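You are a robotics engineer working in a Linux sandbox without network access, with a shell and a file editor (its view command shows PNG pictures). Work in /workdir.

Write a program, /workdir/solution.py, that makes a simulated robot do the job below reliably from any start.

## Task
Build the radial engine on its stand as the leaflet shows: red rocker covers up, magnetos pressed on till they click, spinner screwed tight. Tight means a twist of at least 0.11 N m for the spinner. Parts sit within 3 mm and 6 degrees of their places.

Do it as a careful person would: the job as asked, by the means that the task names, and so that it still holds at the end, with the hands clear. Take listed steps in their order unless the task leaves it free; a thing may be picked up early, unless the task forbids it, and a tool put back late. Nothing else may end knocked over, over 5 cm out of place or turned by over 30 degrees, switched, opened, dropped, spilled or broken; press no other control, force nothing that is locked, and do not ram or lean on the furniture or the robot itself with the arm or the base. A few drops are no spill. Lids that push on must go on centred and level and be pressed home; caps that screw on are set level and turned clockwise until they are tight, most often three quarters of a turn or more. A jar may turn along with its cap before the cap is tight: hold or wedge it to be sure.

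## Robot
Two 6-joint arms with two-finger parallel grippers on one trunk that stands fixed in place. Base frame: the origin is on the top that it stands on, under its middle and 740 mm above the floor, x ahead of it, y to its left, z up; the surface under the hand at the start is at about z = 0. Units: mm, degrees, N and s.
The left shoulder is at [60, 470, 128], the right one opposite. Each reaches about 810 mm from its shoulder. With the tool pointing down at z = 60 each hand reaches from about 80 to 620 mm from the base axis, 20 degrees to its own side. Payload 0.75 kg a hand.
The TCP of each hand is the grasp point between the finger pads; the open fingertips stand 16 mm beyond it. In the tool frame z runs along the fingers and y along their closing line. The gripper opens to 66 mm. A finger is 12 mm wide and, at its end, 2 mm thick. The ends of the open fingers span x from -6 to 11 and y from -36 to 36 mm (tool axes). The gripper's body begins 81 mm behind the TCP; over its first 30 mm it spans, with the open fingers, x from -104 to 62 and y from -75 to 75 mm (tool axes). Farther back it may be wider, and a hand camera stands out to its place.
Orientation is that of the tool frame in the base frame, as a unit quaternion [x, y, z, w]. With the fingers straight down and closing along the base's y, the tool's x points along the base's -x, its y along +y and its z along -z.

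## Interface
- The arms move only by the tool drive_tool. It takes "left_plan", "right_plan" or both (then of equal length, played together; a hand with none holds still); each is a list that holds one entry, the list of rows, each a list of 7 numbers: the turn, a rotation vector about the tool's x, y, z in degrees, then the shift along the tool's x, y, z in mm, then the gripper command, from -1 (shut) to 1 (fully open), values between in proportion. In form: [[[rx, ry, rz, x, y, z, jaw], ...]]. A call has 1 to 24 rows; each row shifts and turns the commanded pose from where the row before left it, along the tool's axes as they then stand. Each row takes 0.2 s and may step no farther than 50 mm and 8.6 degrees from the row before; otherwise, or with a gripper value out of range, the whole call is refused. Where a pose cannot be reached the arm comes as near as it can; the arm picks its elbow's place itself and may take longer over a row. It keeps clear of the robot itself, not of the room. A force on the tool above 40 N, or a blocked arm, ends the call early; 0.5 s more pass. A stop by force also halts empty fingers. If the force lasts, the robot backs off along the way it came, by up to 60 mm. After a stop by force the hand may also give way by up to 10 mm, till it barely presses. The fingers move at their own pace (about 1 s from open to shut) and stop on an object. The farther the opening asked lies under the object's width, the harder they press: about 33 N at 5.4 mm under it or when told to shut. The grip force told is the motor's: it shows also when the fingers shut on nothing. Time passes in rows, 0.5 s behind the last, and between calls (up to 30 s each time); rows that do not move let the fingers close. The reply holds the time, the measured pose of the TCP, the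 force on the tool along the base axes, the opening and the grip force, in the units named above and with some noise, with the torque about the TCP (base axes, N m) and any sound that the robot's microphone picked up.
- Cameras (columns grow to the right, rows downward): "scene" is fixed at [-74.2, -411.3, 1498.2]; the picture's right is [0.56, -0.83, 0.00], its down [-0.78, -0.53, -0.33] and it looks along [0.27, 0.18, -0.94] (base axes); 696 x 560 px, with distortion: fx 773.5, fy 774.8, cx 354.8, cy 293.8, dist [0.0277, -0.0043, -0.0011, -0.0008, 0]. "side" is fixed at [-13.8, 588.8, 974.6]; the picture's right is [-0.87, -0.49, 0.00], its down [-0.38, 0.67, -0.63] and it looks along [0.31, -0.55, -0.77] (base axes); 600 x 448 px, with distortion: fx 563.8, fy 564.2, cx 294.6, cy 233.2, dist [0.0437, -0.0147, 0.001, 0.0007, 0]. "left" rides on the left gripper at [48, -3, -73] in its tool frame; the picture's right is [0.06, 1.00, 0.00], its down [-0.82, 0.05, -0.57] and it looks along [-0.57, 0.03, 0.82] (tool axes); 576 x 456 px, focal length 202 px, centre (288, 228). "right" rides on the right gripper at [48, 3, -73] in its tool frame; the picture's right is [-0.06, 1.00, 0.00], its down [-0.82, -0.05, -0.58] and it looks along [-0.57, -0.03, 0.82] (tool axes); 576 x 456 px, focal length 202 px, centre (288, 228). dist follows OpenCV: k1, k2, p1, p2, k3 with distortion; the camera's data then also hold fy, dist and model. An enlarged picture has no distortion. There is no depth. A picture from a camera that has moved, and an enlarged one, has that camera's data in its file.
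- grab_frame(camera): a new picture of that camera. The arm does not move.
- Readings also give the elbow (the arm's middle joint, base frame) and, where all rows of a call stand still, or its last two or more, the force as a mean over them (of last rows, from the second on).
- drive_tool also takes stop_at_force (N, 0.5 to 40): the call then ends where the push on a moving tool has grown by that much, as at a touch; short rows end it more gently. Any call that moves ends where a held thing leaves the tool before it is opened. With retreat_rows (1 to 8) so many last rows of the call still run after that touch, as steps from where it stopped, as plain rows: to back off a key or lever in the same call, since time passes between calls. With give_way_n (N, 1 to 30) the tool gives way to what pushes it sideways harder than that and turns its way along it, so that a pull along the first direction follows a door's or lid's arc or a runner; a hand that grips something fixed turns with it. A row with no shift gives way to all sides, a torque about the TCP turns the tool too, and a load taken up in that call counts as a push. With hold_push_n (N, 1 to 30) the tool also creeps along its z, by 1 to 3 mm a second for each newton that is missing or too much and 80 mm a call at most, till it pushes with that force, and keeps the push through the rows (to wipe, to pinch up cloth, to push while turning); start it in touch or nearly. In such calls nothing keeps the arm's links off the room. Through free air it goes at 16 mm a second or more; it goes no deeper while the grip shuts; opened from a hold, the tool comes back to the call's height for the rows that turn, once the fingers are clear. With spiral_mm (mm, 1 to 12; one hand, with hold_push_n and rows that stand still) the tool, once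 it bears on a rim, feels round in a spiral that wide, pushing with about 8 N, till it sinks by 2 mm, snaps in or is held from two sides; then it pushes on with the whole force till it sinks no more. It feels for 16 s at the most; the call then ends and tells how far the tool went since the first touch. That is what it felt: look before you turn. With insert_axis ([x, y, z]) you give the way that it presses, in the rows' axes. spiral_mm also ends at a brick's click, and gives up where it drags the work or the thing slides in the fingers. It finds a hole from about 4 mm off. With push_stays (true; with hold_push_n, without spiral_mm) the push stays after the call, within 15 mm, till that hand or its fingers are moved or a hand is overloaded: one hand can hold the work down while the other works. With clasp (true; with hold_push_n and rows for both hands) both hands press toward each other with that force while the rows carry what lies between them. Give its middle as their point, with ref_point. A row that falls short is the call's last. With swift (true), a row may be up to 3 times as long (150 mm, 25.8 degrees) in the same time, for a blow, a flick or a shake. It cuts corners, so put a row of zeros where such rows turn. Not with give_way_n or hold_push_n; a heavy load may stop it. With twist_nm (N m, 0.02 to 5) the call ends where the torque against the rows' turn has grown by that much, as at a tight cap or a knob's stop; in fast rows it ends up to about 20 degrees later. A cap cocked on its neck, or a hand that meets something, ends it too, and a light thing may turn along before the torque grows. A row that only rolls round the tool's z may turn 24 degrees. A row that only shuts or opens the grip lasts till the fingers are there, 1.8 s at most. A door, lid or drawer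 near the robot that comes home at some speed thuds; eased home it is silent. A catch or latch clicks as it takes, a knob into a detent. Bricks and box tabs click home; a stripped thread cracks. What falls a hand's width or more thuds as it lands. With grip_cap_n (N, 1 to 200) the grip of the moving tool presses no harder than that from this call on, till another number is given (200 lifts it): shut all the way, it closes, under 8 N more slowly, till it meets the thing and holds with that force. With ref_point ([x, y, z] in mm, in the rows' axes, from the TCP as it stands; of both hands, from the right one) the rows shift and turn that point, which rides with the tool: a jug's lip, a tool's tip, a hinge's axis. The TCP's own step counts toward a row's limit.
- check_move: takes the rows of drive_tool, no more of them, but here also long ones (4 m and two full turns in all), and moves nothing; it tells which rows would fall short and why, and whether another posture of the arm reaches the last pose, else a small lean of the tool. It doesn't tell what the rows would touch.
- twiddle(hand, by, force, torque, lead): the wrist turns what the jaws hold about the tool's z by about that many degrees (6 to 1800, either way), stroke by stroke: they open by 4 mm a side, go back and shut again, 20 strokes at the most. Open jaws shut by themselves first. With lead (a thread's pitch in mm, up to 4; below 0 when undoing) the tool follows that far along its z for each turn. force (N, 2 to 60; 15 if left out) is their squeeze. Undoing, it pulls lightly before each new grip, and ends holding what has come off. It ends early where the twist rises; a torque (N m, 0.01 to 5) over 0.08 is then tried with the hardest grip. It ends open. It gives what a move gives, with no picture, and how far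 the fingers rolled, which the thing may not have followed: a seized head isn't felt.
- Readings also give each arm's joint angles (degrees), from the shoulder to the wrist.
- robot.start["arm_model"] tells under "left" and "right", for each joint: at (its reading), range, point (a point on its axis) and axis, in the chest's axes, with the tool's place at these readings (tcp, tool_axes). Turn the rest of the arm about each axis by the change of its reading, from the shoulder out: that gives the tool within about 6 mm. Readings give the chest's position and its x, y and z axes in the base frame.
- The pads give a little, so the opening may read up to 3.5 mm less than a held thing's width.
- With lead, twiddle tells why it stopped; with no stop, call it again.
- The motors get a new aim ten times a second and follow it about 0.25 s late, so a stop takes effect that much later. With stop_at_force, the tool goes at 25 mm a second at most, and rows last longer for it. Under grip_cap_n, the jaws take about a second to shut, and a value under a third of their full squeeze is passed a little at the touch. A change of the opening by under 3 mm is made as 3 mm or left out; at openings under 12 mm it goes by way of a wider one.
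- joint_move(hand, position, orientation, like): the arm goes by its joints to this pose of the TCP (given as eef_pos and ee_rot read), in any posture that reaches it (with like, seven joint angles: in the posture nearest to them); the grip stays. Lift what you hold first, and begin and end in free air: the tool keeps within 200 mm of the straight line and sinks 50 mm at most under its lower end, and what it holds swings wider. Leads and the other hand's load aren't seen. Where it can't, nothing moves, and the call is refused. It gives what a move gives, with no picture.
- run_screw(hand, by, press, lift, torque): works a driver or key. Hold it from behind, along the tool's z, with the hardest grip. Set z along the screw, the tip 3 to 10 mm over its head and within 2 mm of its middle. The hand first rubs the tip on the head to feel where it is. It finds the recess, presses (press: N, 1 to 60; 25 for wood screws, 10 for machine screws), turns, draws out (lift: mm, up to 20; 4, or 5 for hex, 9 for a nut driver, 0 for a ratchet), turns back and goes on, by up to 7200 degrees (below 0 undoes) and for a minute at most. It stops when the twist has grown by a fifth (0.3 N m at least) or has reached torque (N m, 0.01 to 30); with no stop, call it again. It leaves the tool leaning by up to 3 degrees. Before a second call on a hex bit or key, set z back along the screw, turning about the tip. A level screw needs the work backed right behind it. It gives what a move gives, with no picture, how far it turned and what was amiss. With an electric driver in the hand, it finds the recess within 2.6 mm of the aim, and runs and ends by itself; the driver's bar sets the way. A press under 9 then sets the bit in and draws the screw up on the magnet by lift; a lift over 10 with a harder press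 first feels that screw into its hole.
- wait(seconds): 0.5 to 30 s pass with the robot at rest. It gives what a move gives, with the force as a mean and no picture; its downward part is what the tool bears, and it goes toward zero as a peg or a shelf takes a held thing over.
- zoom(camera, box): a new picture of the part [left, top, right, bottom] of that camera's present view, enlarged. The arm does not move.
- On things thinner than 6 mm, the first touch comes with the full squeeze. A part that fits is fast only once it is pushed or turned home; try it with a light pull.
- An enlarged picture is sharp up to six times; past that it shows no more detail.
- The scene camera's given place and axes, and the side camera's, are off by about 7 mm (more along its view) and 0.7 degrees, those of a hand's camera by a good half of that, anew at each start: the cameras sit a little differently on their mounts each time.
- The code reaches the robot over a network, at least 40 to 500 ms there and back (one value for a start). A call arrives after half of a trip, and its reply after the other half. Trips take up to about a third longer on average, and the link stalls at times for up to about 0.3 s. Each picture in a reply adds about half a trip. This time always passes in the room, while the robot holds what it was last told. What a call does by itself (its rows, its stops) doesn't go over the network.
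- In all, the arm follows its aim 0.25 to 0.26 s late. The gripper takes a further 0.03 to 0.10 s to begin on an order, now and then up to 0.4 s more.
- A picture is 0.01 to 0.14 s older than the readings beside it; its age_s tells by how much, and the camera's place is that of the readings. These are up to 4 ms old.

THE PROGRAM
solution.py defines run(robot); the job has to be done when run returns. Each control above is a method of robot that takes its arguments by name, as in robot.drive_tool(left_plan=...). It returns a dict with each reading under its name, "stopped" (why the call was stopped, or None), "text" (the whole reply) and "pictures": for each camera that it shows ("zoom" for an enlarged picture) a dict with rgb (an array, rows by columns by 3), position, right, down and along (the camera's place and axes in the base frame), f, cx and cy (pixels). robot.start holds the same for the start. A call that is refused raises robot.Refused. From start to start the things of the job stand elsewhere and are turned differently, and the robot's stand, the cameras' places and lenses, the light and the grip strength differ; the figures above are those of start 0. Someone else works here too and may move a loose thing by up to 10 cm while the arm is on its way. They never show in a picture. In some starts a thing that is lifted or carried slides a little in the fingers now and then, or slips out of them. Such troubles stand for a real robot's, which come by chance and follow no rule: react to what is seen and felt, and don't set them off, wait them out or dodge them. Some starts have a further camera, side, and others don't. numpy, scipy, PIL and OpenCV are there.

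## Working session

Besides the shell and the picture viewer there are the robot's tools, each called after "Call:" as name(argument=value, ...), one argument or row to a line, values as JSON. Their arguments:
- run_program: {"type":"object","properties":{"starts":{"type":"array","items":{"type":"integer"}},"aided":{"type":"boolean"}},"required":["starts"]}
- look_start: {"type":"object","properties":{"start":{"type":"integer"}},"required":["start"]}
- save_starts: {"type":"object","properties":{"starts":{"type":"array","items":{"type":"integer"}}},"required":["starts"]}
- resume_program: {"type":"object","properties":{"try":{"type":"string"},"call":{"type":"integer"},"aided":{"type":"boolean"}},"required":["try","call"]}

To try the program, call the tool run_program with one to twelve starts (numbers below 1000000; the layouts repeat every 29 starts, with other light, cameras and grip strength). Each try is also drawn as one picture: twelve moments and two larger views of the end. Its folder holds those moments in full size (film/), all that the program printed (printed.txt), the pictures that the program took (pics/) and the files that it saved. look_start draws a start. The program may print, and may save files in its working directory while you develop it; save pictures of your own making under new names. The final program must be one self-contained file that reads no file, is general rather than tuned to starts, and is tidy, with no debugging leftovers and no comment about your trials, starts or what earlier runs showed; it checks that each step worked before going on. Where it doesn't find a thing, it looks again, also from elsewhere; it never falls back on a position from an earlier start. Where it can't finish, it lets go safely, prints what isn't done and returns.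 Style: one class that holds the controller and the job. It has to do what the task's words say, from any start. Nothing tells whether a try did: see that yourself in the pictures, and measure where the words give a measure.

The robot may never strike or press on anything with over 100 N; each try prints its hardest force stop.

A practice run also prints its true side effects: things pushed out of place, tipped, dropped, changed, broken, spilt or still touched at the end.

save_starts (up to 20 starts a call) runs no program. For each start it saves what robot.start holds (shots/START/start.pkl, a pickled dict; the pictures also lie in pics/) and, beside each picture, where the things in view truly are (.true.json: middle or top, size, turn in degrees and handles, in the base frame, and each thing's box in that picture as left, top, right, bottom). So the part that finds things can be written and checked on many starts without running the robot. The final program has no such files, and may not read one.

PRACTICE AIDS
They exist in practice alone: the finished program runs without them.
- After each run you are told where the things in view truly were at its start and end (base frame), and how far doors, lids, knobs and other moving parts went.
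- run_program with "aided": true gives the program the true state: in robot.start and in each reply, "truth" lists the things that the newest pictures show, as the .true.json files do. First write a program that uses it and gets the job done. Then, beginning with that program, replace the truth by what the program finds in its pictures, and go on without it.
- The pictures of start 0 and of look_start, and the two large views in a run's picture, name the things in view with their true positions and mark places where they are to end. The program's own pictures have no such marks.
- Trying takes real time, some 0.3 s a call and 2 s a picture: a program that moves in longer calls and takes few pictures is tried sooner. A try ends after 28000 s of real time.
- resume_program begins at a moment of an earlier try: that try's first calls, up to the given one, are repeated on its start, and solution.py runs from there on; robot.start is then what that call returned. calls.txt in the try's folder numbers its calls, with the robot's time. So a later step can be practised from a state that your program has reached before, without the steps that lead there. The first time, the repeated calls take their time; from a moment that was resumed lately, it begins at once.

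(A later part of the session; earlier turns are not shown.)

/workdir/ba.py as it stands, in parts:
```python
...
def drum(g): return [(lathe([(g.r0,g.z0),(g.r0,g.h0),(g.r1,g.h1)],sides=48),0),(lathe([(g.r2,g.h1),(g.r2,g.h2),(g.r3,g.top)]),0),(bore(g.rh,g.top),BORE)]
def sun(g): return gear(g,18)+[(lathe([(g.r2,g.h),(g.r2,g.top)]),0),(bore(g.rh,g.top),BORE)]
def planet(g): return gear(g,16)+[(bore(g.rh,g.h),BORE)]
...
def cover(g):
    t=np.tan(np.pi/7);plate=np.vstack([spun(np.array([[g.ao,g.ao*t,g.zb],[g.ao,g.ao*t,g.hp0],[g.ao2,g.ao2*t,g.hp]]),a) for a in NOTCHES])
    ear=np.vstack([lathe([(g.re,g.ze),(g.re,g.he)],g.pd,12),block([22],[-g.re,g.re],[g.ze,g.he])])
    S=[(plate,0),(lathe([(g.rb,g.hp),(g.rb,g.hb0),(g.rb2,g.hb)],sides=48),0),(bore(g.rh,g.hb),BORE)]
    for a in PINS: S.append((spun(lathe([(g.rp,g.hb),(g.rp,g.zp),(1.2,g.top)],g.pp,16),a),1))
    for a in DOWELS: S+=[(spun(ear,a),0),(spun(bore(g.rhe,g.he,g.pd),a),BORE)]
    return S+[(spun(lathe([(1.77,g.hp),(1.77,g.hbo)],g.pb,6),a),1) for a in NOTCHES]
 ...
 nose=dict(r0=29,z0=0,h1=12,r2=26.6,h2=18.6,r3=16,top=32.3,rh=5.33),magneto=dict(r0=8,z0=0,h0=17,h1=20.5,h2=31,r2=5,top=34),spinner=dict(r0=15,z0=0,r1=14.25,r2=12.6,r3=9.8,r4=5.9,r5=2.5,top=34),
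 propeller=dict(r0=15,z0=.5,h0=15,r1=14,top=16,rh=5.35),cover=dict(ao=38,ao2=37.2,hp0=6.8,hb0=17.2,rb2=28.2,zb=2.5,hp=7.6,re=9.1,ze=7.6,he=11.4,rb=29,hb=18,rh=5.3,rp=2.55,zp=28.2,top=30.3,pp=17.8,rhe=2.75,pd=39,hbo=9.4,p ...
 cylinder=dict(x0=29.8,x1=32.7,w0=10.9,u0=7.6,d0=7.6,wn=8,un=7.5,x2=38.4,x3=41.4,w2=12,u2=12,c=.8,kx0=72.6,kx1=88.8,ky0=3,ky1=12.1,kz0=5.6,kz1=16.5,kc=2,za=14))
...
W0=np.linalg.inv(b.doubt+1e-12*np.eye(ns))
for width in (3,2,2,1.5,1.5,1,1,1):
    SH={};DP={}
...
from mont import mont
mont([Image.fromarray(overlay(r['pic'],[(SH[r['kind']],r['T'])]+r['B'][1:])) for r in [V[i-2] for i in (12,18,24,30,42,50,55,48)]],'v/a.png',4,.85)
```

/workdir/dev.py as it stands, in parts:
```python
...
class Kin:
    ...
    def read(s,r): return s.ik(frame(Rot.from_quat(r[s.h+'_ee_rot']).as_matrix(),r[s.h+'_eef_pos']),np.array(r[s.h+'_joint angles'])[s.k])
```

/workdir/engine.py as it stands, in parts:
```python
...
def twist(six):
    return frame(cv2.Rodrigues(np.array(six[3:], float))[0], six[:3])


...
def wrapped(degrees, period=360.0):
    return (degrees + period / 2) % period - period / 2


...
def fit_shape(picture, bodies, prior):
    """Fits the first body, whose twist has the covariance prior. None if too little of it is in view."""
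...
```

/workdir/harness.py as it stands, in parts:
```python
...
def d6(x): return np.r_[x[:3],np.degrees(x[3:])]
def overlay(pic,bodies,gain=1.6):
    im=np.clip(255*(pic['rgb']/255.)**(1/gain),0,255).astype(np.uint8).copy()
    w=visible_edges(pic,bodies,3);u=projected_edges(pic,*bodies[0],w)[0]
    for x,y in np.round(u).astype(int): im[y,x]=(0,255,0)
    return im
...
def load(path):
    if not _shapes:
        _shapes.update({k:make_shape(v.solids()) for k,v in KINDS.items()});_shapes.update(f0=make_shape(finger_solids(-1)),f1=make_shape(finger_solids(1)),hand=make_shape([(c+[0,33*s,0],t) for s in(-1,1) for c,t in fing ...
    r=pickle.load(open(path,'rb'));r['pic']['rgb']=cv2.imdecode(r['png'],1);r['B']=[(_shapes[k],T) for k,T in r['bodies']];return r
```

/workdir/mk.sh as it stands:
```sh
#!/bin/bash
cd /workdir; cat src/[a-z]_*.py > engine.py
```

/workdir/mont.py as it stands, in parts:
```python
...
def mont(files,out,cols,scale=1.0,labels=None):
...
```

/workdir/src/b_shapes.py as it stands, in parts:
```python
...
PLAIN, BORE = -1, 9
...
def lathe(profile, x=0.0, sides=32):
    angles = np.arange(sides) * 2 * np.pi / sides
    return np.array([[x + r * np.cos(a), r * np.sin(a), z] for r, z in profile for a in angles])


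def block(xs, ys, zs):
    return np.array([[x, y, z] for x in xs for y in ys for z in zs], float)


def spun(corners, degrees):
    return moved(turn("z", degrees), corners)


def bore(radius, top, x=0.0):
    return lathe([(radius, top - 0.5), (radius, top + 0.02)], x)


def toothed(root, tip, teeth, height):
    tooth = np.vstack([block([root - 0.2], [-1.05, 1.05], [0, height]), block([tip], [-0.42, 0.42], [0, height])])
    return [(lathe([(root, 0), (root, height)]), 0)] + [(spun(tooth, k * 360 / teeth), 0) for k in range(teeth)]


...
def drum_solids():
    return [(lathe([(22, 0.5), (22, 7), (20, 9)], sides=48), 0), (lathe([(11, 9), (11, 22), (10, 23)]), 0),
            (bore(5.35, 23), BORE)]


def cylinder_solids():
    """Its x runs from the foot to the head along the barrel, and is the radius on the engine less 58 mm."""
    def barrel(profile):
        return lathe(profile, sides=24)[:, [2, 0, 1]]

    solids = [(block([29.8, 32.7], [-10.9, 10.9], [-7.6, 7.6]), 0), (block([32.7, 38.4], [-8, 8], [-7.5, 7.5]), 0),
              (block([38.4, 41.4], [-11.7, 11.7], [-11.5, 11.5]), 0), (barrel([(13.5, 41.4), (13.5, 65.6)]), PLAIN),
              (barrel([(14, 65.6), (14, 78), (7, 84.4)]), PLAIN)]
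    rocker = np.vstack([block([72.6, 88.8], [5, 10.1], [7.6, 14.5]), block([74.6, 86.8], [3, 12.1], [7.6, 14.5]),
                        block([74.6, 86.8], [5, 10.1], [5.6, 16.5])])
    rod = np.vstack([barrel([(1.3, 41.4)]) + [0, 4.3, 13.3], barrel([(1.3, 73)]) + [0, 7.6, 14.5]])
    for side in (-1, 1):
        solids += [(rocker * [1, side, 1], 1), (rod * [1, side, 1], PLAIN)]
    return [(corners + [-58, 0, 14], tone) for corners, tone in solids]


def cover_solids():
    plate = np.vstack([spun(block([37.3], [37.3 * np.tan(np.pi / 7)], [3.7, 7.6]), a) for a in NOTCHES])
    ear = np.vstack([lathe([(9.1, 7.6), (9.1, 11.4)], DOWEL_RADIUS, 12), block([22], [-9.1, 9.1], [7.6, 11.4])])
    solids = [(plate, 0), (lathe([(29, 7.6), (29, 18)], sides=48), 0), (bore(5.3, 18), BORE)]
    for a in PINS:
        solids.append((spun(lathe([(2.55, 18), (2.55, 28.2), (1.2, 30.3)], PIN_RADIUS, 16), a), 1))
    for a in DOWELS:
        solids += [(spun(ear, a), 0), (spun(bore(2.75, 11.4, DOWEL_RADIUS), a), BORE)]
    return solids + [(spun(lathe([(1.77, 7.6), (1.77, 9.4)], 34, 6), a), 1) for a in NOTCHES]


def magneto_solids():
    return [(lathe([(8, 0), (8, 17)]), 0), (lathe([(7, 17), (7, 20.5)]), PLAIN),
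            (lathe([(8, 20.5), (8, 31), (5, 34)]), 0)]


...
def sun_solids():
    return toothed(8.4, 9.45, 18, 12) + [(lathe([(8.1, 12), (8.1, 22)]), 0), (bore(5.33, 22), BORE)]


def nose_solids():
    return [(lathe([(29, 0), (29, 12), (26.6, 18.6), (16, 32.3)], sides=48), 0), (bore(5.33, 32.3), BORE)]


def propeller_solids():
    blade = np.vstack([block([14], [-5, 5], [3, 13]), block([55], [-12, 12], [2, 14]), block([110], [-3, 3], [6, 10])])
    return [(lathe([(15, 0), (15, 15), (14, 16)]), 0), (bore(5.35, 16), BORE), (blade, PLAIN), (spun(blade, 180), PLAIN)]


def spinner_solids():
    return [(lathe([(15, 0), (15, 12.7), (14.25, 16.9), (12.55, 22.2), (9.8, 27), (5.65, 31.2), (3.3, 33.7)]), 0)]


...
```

```bash
cd /workdir; ls start0/pics shots | head -60; ls shots/24 shots/24/pics; cat shots/24/pics/*scene*.true.json | head -c 3000; cat mont.py; cat t7.py
```

```text
shots:
0
1
10
11
12
13
14
15
16
17
18
19
2
20
21
22
23
24
25
26
27
28
3
4
5
6
7
8
9

start0/pics:
000_left.json
000_left.png
000_right.json
000_right.png
000_scene.json
000_scene.png
000_side.json
000_side.png
shots/24:
pics
start.pkl

shots/24/pics:
000_left.json
000_left.png
000_left.true.json
000_right.json
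000_right.png
000_right.true.json
000_scene.json
000_scene.png
000_scene.true.json
000_side.json
000_side.png
000_side.true.json
{"time_s": 0.0, "things": [{"name": "engine stand", "centre": [341.0, -196.0, 75.0], "size": [124.0, 124.0, 150.0], "yaw": -104.0, "tilt": 0, "foot_top_z": [0.0, 150.0], "box": [324, 201, 394, 270]}, {"name": "exhaust ring", "centre": [282.0, -373.0, 15.0], "size": [146.0, 146.0, 14.0], "yaw": -90.0, "tilt": 0, "foot_top_z": [8.0, 22.0], "box": [411, 189, 482, 255]}, {"name": "cam drum", "centre": [282.0, -373.0, 20.0], "size": [44.0, 44.0, 23.0], "yaw": -90.0, "tilt": 0, "foot_top_z": [8.0, 31.0], "box": [436, 212, 457, 233]}, {"name": "engine cylinder", "centre": [190.0, -12.0, 24.0], "size": [59.0, 28.0, 31.0], "yaw": -76.0, "tilt": 0, "foot_top_z": [8.0, 39.0], "box": [300, 329, 330, 360]}, {"name": "engine cylinder", "centre": [168.0, 80.0, 24.0], "size": [59.0, 28.0, 31.0], "yaw": -76.0, "tilt": 0, "foot_top_z": [8.0, 39.0], "box": [262, 363, 293, 395]}, {"name": "engine cylinder", "centre": [255.0, 4.0, 24.0], "size": [59.0, 28.0, 31.0], "yaw": -76.0, "tilt": 0, "foot_top_z": [8.0, 39.0], "box": [277, 305, 307, 336]}, {"name": "engine cylinder", "centre": [232.0, 95.0, 24.0], "size": [59.0, 28.0, 31.0], "yaw": -76.0, "tilt": 0, "foot_top_z": [8.0, 39.0], "box": [240, 338, 271, 370]}, {"name": "engine cylinder", "centre": [319.0, 20.0, 24.0], "size": [59.0, 28.0, 31.0], "yaw": -76.0, "tilt": 0, "foot_top_z": [8.0, 39.0], "box": [255, 282, 284, 312]}, {"name": "engine cylinder", "centre": [296.0, 111.0, 24.0], "size": [59.0, 28.0, 31.0], "yaw": -76.0, "tilt": 0, "foot_top_z": [8.0, 39.0], "box": [217, 314, 248, 345]}, {"name": "engine cylinder", "centre": [383.0, 36.0, 24.0], "size": [59.0, 28.0, 31.0], "yaw": -76.0, "tilt": 0, "foot_top_z":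 [8.0, 39.0], "box": [232, 260, 262, 290]}, {"name": "front crankcase", "centre": [432.0, -351.0, 23.0], "size": [82.0, 80.0, 30.0], "yaw": -90.0, "tilt": 0, "foot_top_z": [8.0, 38.0], "box": [381, 158, 422, 189]}, {"name": "planet gear", "centre": [329.0, -501.0, 14.0], "size": [16.0, 16.0, 12.0], "yaw": -90.0, "tilt": 0, "foot_top_z": [8.0, 20.0], "box": [482, 172, 490, 182]}, {"name": "planet gear", "centre": [377.0, -501.0, 14.0], "size": [16.0, 16.0, 12.0], "yaw": -90.0, "tilt": 0, "foot_top_z": [8.0, 20.0], "box": [469, 155, 477, 164]}, {"name": "planet gear", "centre": [425.0, -501.0, 14.0], "size": [16.0, 16.0, 12.0], "yaw": -90.0, "tilt": 0, "foot_top_z": [8.0, 20.0]}, {"name": "sun gear", "centre": [473.0, -500.0, 19.0], "size": [19.0, 19.0, 22.0], "yaw": -90.0, "tilt": 0, "foot_top_z": [8.0, 30.0]}, {"name": "nose case", "centre": [371.0, 131.0, 24.0], "size": [58.0, 58.0, 32.0], "yaw": -76.0, "tilt": 0, "foot_top_z": [8.0, 40.0], "box": [193, 289, 224, 319]}]}import sys
from PIL import Image, ImageDraw
def mont(files,out,cols,scale=1.0,labels=None):
    ims=[Image.open(f).convert('RGB') if isinstance(f,str) else f for f in files]
    w=int(max(i.width for i in ims)*scale);h=int(max(i.height for i in ims)*scale)
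    rows=(len(ims)+cols-1)//cols
    M=Image.new('RGB',(w*cols,h*rows))
    for k,i in enumerate(ims):
        i=i.resize((int(i.width*scale),int(i.height*scale)),Image.LANCZOS)
        d=ImageDraw.Draw(i); d.text((3,3),str(labels[k]) if labels else (files[k][-24:] if isinstance(files[k],str) else str(k)),fill=(255,255,0))
        M.paste(i,((k%cols)*w,(k//cols)*h))
    M.save(out)
if __name__=='__main__':
    mont(sys.argv[4:],sys.argv[1],int(sys.argv[2]),float(sys.argv[3]))
import pickle,json,numpy as np,cv2,sys
from PIL import Image
from mont import mont
def rect(pic,z,res=1.6):
    xs=np.arange(750,-50,-res);ys=np.arange(350,-800,-res);Y,X=np.meshgrid(ys,xs)
    d=np.stack([X,Y,X*0+z],-1)-pic['position'];c=np.stack([d@pic[k] for k in('right','down','along')],-1)
    u,_=cv2.projectPoints(c.reshape(-1,3),np.zeros(3),np.zeros(3),np.array([[pic['f'],0,pic['cx']],[0,pic.get('fy',pic['f']),pic['cy']],[0,0,1]]),np.array(pic.get('dist',[0]*5),float))
    u=u.reshape(*X.shape,2).astype(np.float32);im=cv2.remap(pic['rgb'],u[...,0],u[...,1],cv2.INTER_LINEAR)
    for x in range(0,750,100): im[int((750-x)/res),::6]=(0,255,0)
    for y in range(-700,350,100): im[::6,int((350-y)/res)]=(0,255,0)
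    return im
ims=[]
for s in eval(sys.argv[1]):
    st=pickle.load(open(f'shots/{s}/start.pkl','rb'));ims.append(Image.fromarray(rect(st['pictures']['scene'],0)))
mont(ims,'v/a.png',3,.8,eval(sys.argv[1]))
for s in range(29):
    st=pickle.load(open(f'shots/{s}/start.pkl','rb'));print(s,st['pictures']['scene']['position'],st['pictures']['side']['position'],st['left_eef_pos'],st['right_eef_pos'])
```

View /workdir/start0/pics/000_scene.png

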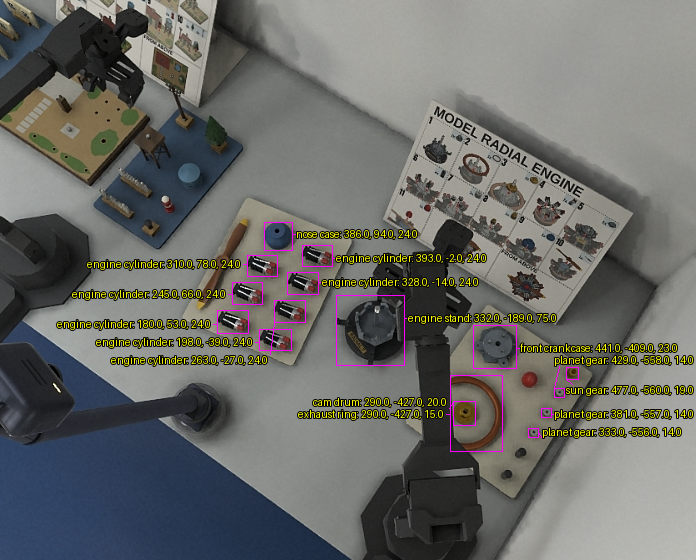

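```bash
cd /workdir; ls -la v pics runs; ls runs/001*/ runs/001*/pics | head -50
```

```text
pics:
total 8
drwxr-xr-x 2 agent agent 4096 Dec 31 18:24 .
drwxr-xr-x 9 agent agent 4096 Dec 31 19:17 ..

runs:
total 48
drwxr-xr-x 12 agent agent 4096 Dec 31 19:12 .
drwxr-xr-x  9 agent agent 4096 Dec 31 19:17 ..
drwxr-xr-x  4 agent agent 4096 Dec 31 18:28 003_start0
drwxr-xr-x  4 agent agent 4096 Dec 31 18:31 004_start0
drwxr-xr-x  4 agent agent 4096 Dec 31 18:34 005_start12
drwxr-xr-x  4 agent agent 4096 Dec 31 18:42 006_start24
drwxr-xr-x  4 agent agent 4096 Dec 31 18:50 007_start24
drwxr-xr-x  4 agent agent 4096 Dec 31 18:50 007_start3
drwxr-xr-x  4 agent agent 4096 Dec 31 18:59 008_start24
drwxr-xr-x  5 agent agent 4096 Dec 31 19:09 009_start24
drwxr-xr-x  5 agent agent 4096 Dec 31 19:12 010_start24
drwxr-xr-x  5 agent agent 4096 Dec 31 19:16 011_start24

v:
total 236216
drwxr-xr-x 2 agent agent     4096 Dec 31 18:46 .
drwxr-xr-x 9 agent agent     4096 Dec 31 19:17 ..
-rw-r--r-- 1 agent agent  1141322 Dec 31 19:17 a.png
-rw-r--r-- 1 agent agent  2374959 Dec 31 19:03 b.png
-rw-r--r-- 1 agent agent  1858416 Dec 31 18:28 c.png
-rw-r--r-- 1 agent agent  3942684 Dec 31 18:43 cover0.pkl
-rw-r--r-- 1 agent agent 19703066 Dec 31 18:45 cover1.pkl
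-rw-r--r-- 1 agent agent 31524623 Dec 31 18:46 cyl1.pkl
-rw-r--r-- 1 agent agent  1577196 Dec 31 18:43 drum0.pkl
-rw-r--r-- 1 agent agent  7881383 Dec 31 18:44 drum1.pkl
-rw-r--r-- 1 agent agent  3942684 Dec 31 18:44 hub0.pkl
-rw-r--r-- 1 agent agent 19702667 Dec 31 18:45 hub1.pkl
-rw-r--r-- 1 agent agent  2365692 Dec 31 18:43 mag0.pkl
-rw-r--r-- 1 agent agent 11821845 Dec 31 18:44 mag1.pkl
-rw-r--r-- 1 agent agent  2365692 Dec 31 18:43 nose0.pkl
-rw-r--r-- 1 agent agent 11821819 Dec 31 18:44 nose1.pkl
-rw-r--r-- 1 agent agent  1577196 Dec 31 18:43 planet0.pkl
-rw-r--r-- 1 agent agent  7881311 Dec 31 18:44 planet1.pkl
-rw-r--r-- 1 agent agent  2365692 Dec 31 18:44 spin0.pkl
-rw-r--r-- 1 agent agent 11821819 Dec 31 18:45 spin1.pkl
-rw-r--r-- 1 agent agent 43346142 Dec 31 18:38 stand.pkl
-rw-r--r-- 1 agent agent 43346274 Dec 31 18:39 stand2.pkl
-rw-r--r-- 1 agent agent  1577196 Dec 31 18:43 sun0.pkl
-rw-r--r-- 1 agent agent  7881358 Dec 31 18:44 sun1.pklls: cannot access 'runs/001*/': No such file or directory
ls: cannot access 'runs/001*/pics': No such file or directory
```

```bash
cd /workdir; sed -i 's/gear(g,18)/gear(g,19)/' ba.py; sed -i 's/toothed(8.4, 9.45, 18, 12)/toothed(8.35, 9.4, 19, 12)/' src/b_shapes.py; ./mk.sh; time python3 ba.py runs/011_start24
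```

```text
drum r0=21.93(0.06) z0=0.93(0.30) h0=6.97(0.29) r1=19.96(0.05) h1=9.07(0.28) r2=10.96(0.03) h2=21.92(0.26) r3=9.99(0.03) top=22.98(0.26) rh=5.34(0.02) | rms 0.45
sun r0=8.56(0.02) r1=9.58(0.02) w0=1.06(0.01) w1=0.43(0.01) h=12.17(0.04) r2=8.08(0.01) top=22.28(0.05) rh=5.29(0.01) | rms 0.54
planet r0=6.99(0.02) r1=8.03(0.02) w0=1.04(0.01) w1=0.42(0.01) h=12.02(0.04) rh=2.68(0.01) | rms 0.4
nose r0=28.94(0.17) z0=0.07(0.46) h1=11.81(0.45) r2=26.56(0.17) h2=18.17(0.45) r3=16.00(0.09) top=32.00(0.44) rh=5.31(0.03) | rms 0.5
magneto r0=7.96(0.02) z0=0.31(0.33) h0=16.29(0.29) h1=20.24(0.28) h2=30.35(0.27) r2=4.99(0.02) top=33.37(0.26) | rms 0.45
spinner r0=14.98(0.03) z0=2.19(0.12) r1=14.43(0.03) r2=13.20(0.04) r3=10.38(0.06) r4=6.34(0.11) r5=2.50(1.00) top=34.00(1.00) | rms 0.58
propeller r0=15.01(0.08) z0=1.33(0.49) h0=15.06(0.46) r1=14.00(0.08) top=16.13(0.46) rh=5.33(0.03) | rms 0.3
cover ao=37.46(0.08) ao2=37.09(0.08) hp0=7.44(0.24) hb0=16.46(0.28) rb2=28.45(0.06) zb=0.88(0.26) hp=8.15(0.23) re=9.06(0.02) ze=8.04(0.24) he=11.93(0.23) rb=28.98(0.06) hb=19.13(0.21) rh=5.28(0.02) rp=2.59(0.01) zp=28.61(0.21) top=30.94(0.20) pp=17.77(0.04) rhe=2.72(0.02) pd=38.91(0.08) hbo=9.94(0.23) pb=33.94(0.07) | rms 0.75
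cylinder x0=29.90(0.02) x1=32.82(0.02) w0=10.85(0.03) u0=7.59(0.06) d0=7.91(0.11) wn=7.89(0.02) un=7.71(0.06) x3=41.43(0.02) w2=12.45(0.03) u2=11.99(0.05) c=0.80(0.01) kx0=72.77(0.07) kx1=88.80(0.09) ky0=2.96(0.01) ky1=11.95(0.02) kz0=5.89(0.08) kz1=16.81(0.08) kc=1.99(0.01) | rms 0.55
wander sd [0.25 0.21 0.28 0.08 0.09 0.05]
[ 0.24  0.03  0.35 -0.15 -1.46  0.34  0.    0.35  0.38 -0.67 -0.6  -0.    2.15 -1.21  1.09  0.01  0.    0.  ] [-0.72  0.17 -0.4   2.74  1.59  2.09  0.    0.07 -0.18  0.76 -0.49 -0.    1.84  1.51  1.5   0.01  0.01  0.  ]
[ 0.78  0.   -0.03  0.16 -0.34  0.07]
drum [0.22 0.29 0.12 0.05 0.09 0.01]
sun [0.35 0.23 0.4  0.14 0.1  0.09]
planet [0.15 0.09 0.21 0.05 0.02 0.04]
nose [0.14 0.07 0.22 0.05 0.11 0.02]
magneto [0.17 0.18 0.11 0.05 0.1  0.01]
spinner [0.15 0.08 0.26 0.03 0.02 0.01]
propeller [0.15 0.36 0.1  0.05 0.03 0.02]
cover [0.38 0.18 0.46 0.13 0.15 0.06]
cylinder [0.33 0.23 0.25 0.05 0.07 0.06]
stand [0.23 0.23 0.41 0.1  0.09 0.04]
real	0m18.709s
user	0m32.057s
sys	0m0.943s
```

View /workdir/v/a.png

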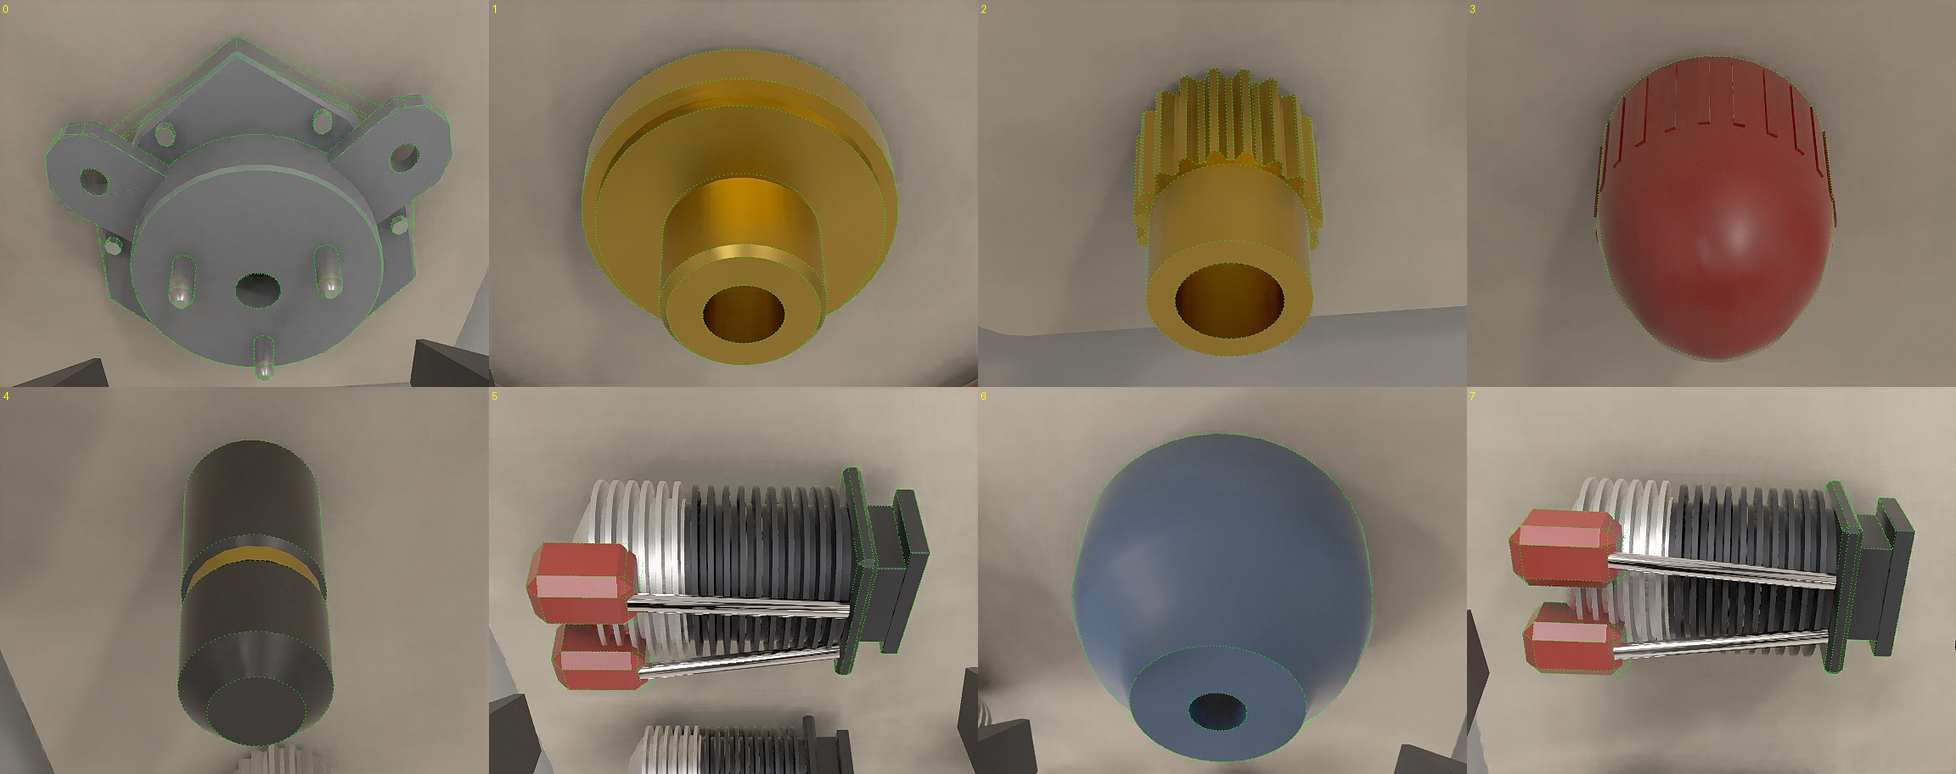

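```bash
cd /workdir; rm v/*.pkl; ls runs/003_start0 runs/003_start0/pics | head -40; ls runs/004_start0/pics | head -40
```

```text
runs/003_start0:
calls.txt
film
film.png
pics
printed.txt
solution.py

runs/003_start0/pics:
000_left.json
000_left.png
000_right.json
000_right.png
000_scene.json
000_scene.png
000_side.json
000_side.png
001_zoom.json
001_zoom.png
002_zoom.json
002_zoom.png
003_zoom.json
003_zoom.png
004_zoom.json
004_zoom.png
005_zoom.json
005_zoom.png
006_zoom.json
006_zoom.png
007_zoom.json
007_zoom.png
008_zoom.json
008_zoom.png
009_zoom.json
009_zoom.png
010_zoom.json
010_zoom.png
011_zoom.json
011_zoom.png
012_zoom.json
000_left.json
000_left.png
000_right.json
000_right.png
000_scene.json
000_scene.png
000_side.json
000_side.png
067_right.json
067_right.png
```

```bash
cd /workdir; python3 - <<'EOF'
import re
p='src/b_shapes.py';s=open(p).read()
s=s.replace("lathe([(22, 0.5), (22, 7), (20, 9)], sides=48)","lathe([(22, 0.9), (22, 7), (20, 9)], sides=48)")
s=s.replace('''    solids = [(block([29.8, 32.7], [-10.9, 10.9], [-7.6, 7.6]), 0), (block([32.7, 38.4], [-8, 8], [-7.5, 7.5]), 0),
              (block([38.4, 41.4], [-11.7, 11.7], [-11.5, 11.5]), 0), (barrel([(13.5, 41.4), (13.5, 65.6)]), PLAIN),
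              (barrel([(14, 65.6), (14, 78), (7, 84.4)]), PLAIN)]
    rocker = np.vstack([block([72.6, 88.8], [5, 10.1], [7.6, 14.5]), block([74.6, 86.8], [3, 12.1], [7.6, 14.5]),
                        block([74.6, 86.8], [5, 10.1], [5.6, 16.5])])
''','''    solids = [(block([29.9, 32.8], [-10.9, 10.9], [-7.8, 7.7]), 0), (block([32.8, 38.4], [-7.9, 7.9], [-7.8, 7.7]), 0),
              (bevelled([38.4, 41.4], [-12.45, 12.45], [-12, 12], 0.8), 0),
              (barrel([(13.5, 41.4), (13.5, 65.6)]), PLAIN), (barrel([(14, 65.6), (14, 78), (7, 84.4)]), PLAIN)]
    rocker = bevelled([72.8, 88.8], [3, 12], [5.9, 16.9], 2)
''')
s=s.replace('''def spun(corners''','''def bevelled(xs, ys, zs, bevel):
    spans = np.array([xs, ys, zs], float)
    return np.vstack([block(*(spans + np.outer(1 - kept, [bevel, -bevel]))) for kept in np.eye(3)])


def spun(corners''')
s=s.replace('''    return [(lathe([(8, 0), (8, 17)]), 0), (lathe([(7, 17), (7, 20.5)]), PLAIN),
            (lathe([(8, 20.5), (8, 31), (5, 34)]), 0)]''','''    return [(lathe([(8, 0), (8, 16)]), 0), (lathe([(7, 16), (7, 20)]), PLAIN), (lathe([(8, 20), (8, 30), (5, 33)]), 0)]''')
s=s.replace("toothed(8.35, 9.4, 19, 12) + [(lathe([(8.1, 12), (8.1, 22)]), 0), (bore(5.33, 22), BORE)]","toothed(8.5, 9.52, 19, 12) + [(lathe([(8.03, 12), (8.03, 22)]), 0), (bore(5.3, 22), BORE)]")
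s=s.replace("(26.6, 18.6), (16, 32.3)], sides=48), 0), (bore(5.33, 32.3), BORE)]","(26.55, 18.2), (16, 32)], sides=48), 0), (bore(5.32, 32), BORE)]")
s=s.replace("lathe([(15, 0), (15, 15), (14, 16)])","lathe([(15, 1), (15, 15), (14, 16)])")
s=s.replace("[(15, 0), (15, 12.7), (14.25, 16.9), (12.55, 22.2), (9.8, 27), (5.65, 31.2), (3.3, 33.7)]","[(15, 1.5), (15, 12.7), (14.45, 17), (13.2, 22), (10.35, 27), (6.3, 31), (2.5, 33.4), (0.2, 34)]")
s=s.replace("(lathe([(29, 7.6), (29, 18)], sides=48), 0)","(lathe([(29, 7.6), (29, 17.3), (28.4, 18)], sides=48), 0)")
open(p,'w').write(s)
EOF
./mk.sh; python3 - <<'EOF'
import sys; sys.path.insert(0,'/workdir')
from harness import *
from PIL import Image
from mont import mont
ims=[]
for i in (8,9,10,11,12,13):
    r=load(f'/workdir/runs/011_start24/fits/{i:03d}.pkl');B=r['B']
    f=fit_shape(r['pic'],B,r['prior']);print(r['kind'],f.score,d6(f.twist),d6(r['fit']['twist']))
    B[0]=(B[0][0],B[0][1]@twist(f.twist));ims.append(Image.fromarray(overlay(r['pic'],B)))
mont(ims,'/workdir/v/a.png',3,1.1)
EOF
```

```text
cover 0.4187610447406769 [-2.91  5.47  0.55  0.19 -0.09  0.45] [-2.95  5.48  0.22  0.25 -0.07  0.4 ]
cover 0.4160327613353729 [ 0.59  0.16  0.52  0.16 -0.22  0.09] [ 0.53  0.13  0.05  0.16 -0.13  0.08]
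cover 0.37453407049179077 [ 0.64 -1.37 -0.77 -0.35 -0.13 -0.05] [ 0.61 -1.37 -1.04 -0.35 -0.09 -0.08]
cover 0.37862104177474976 [-0.11  0.72  0.74  0.21  0.07  0.1 ] [-0.13  0.68  0.54  0.12  0.12  0.09]
cover 0.34954744577407837 [-0.01  0.5   0.92  0.04  0.01  0.05] [-0.03  0.45  0.77  0.09  0.01  0.03]
cover 0.40168267488479614 [-0.1   0.29  0.14 -0.08  0.09 -0.04] [-0.11  0.31 -0.1  -0.03  0.06 -0.01]
```

View /workdir/v/a.png

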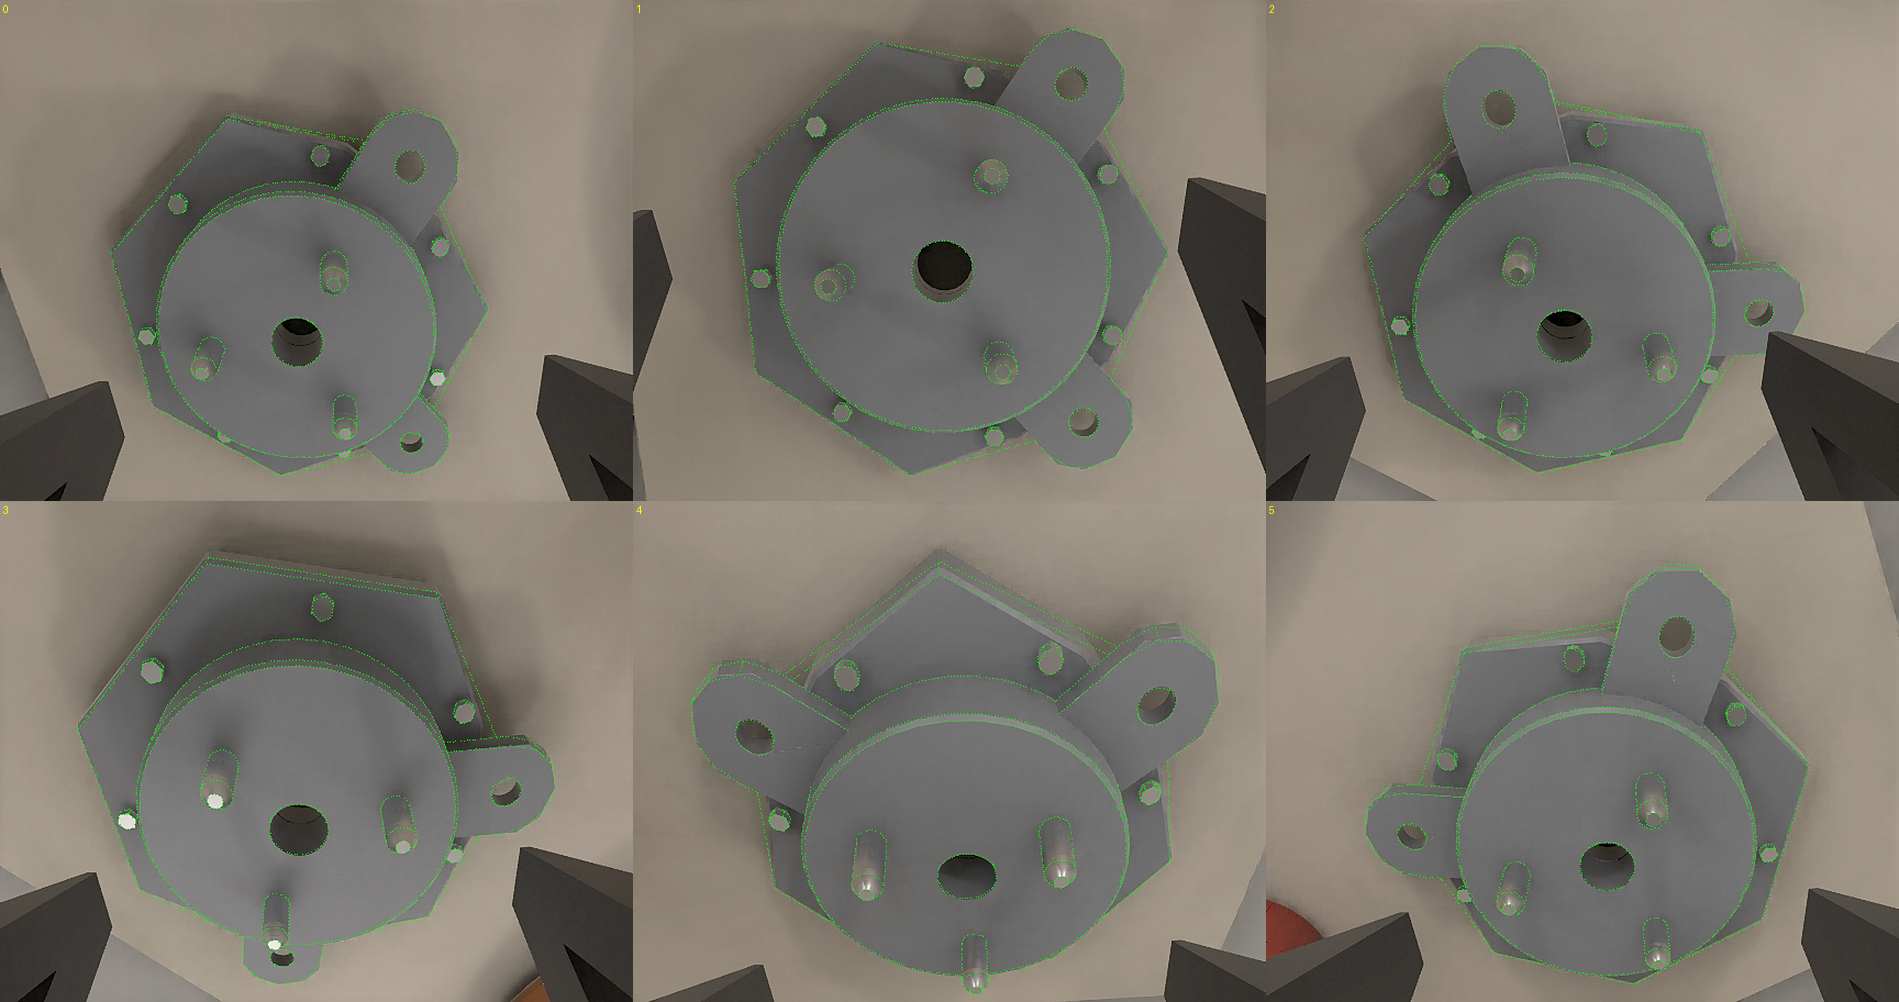

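```bash
cd /workdir; python3 - <<'EOF'
s=open('ba.py').read()
old=s[s.index("    t=np.tan(np.pi/7);plate="):s.index("    ear=np.vstack([lathe([(g.re")]
new='''    rim=np.vstack([spun([[g.cu,-g.cv,0],[g.cu,g.cv,0]] if min(abs(wrapped(a+SEVENTH/2-d)) for d in DOWELS)<1 else [[g.rc,0,0]],a+SEVENTH/2) for a in NOTCHES])
    plate=np.vstack([rim+[0,0,g.zb],rim+[0,0,g.hp0],rim*(1-g.ch/42)+[0,0,g.hp]])
'''
s=s.replace(old,new).replace("cover=dict(ao=38,ao2=37.2,hp0=6.8,hb0=17.2,rb2=28.2,zb=2.5,hp=7.6,re=9.1,ze=7.6,he=11.4,","cover=dict(cu=33.5,cv=11,rc=42,ch=.9,hp0=7.2,hb0=17.2,rb2=28.2,zb=.8,hp=8,re=9.1,ze=8,he=12,")
s=s.replace("(12,18,24,30,42,50,55,48)]],'v/a.png',4,.85)","(8,9,10,11,12,13)]],'v/a.png',3,1.1)")
open('ba.py','w').write(s)
EOF
python3 ba.py runs/011_start24 | grep -E "cover|wander"
```

```text
cover cu=34.08(0.08) cv=10.98(0.10) rc=41.58(0.09) ch=0.18(0.02) hp0=8.02(0.23) hb0=16.35(0.29) rb2=28.47(0.06) zb=0.06(0.26) hp=8.16(0.23) re=9.05(0.02) ze=8.07(0.24) he=11.93(0.23) rb=28.97(0.06) hb=19.20(0.21) rh=5.28(0.02) rp=2.58(0.01) zp=28.64(0.21) top=30.96(0.20) pp=17.78(0.04) rhe=2.71(0.02) pd=38.87(0.08) hbo=10.01(0.23) pb=33.93(0.07) | rms 0.7
wander sd [0.24 0.21 0.28 0.07 0.09 0.05]
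cover [0.38 0.17 0.48 0.09 0.16 0.07]
```

View /workdir/v/a.png

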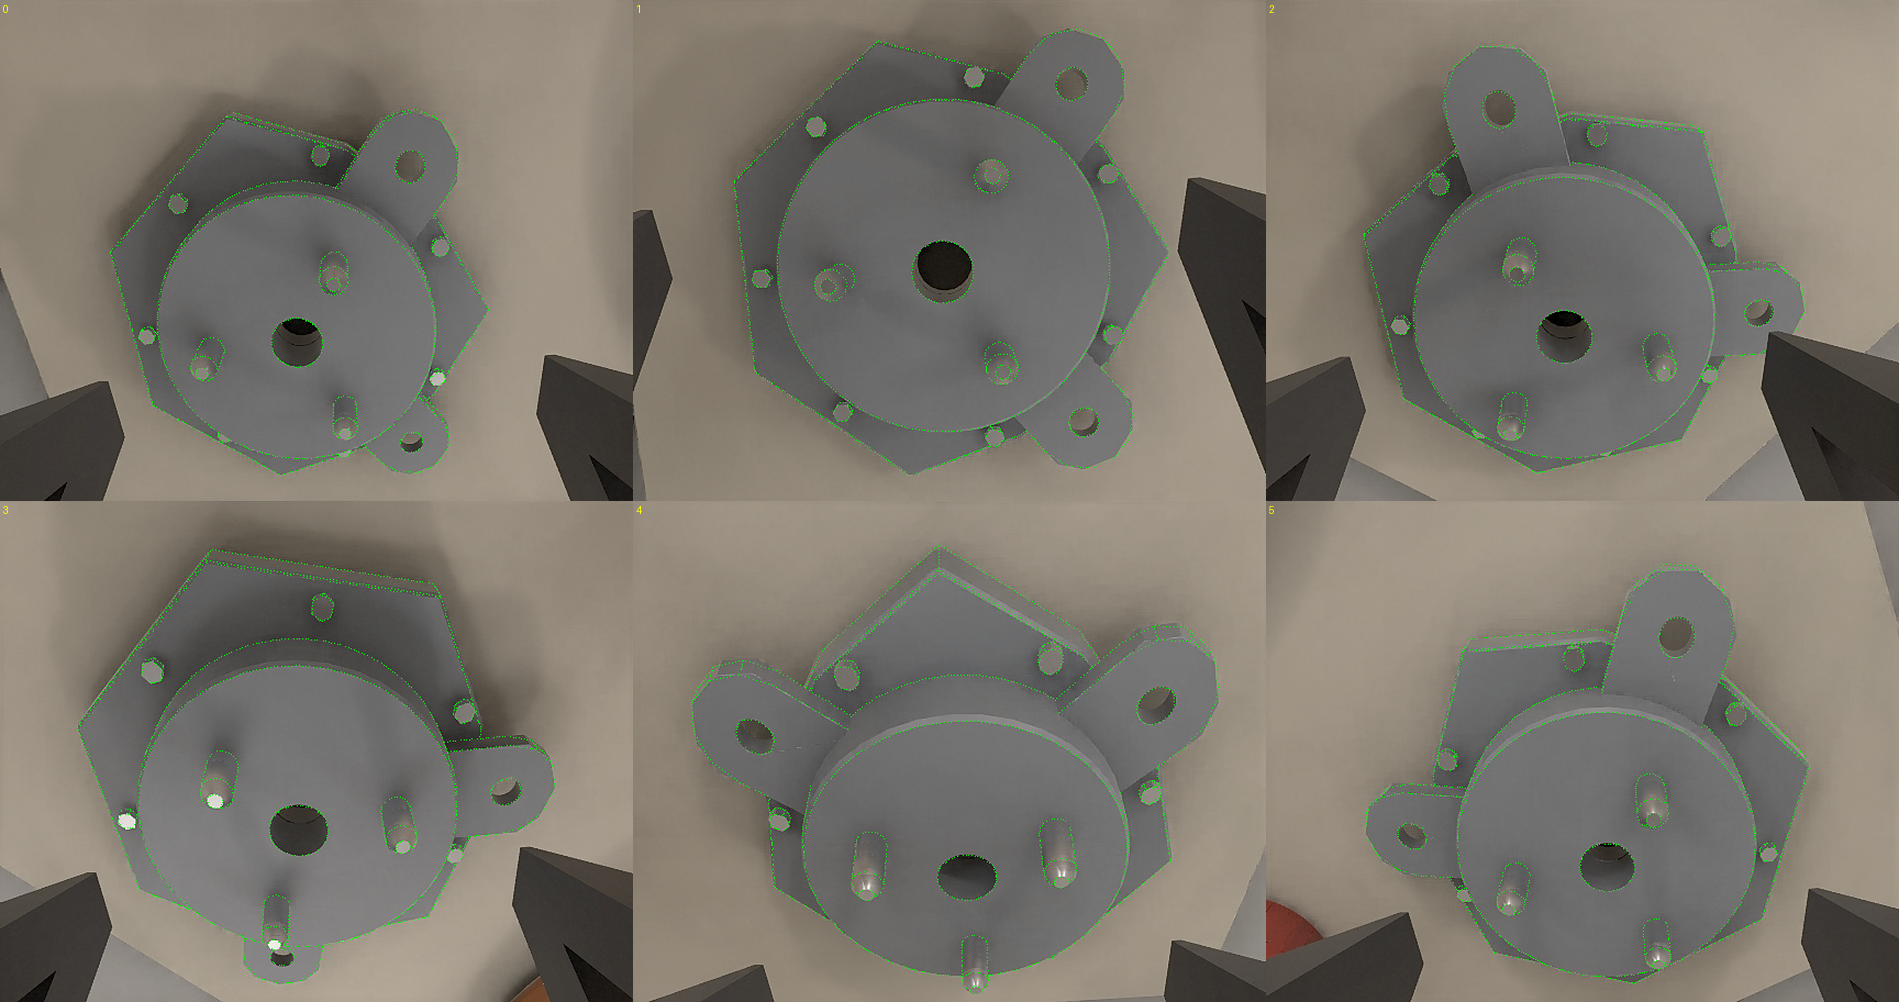

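```bash
cd /workdir; sed -i 's/cover=dict(cu=33.5,cv=11,rc=42,ch=.9,hp0=7.2,hb0=17.2,rb2=28.2,zb=.8,hp=8,re=9.1,ze=8,he=12,rb=29,hb=18,rh=5.3,rp=2.55,zp=28.2,top=30.3/cover=dict(cu=34.1,cv=11,rc=41.7,ch=1,hp0=7.1,hb0=17.8,rb2=28.1,zb=0.1,hp=8,re=9.1,ze=8,he=12,rb=29,hb=18.8,rh=5.3,rp=2.55,zp=28.6,top=30.9/; s/hbo=9.4/hbo=10/; s/for width in (3,2,2,1.5,1.5,1,1,1):/for width in (2,1.5,1,1,1,1,1,1):/' ba.py; python3 ba.py runs/011_start24 | grep -E "cover|wander"
```

```text
cover cu=34.06(0.08) cv=10.83(0.10) rc=41.41(0.09) ch=1.00(1.00) hp0=8.21(0.23) hb0=17.80(0.23) rb2=28.45(0.06) zb=-0.39(0.26) hp=8.21(0.24) re=9.04(0.02) ze=8.12(0.24) he=11.98(0.23) rb=28.95(0.06) hb=19.20(0.21) rh=5.28(0.02) rp=2.59(0.01) zp=28.67(0.21) top=30.99(0.20) pp=17.78(0.04) rhe=2.71(0.02) pd=38.87(0.08) hbo=10.04(0.23) pb=33.93(0.07) | rms 0.68
wander sd [0.25 0.21 0.29 0.08 0.09 0.13]
cover [0.37 0.18 0.48 0.11 0.16 0.07]
```

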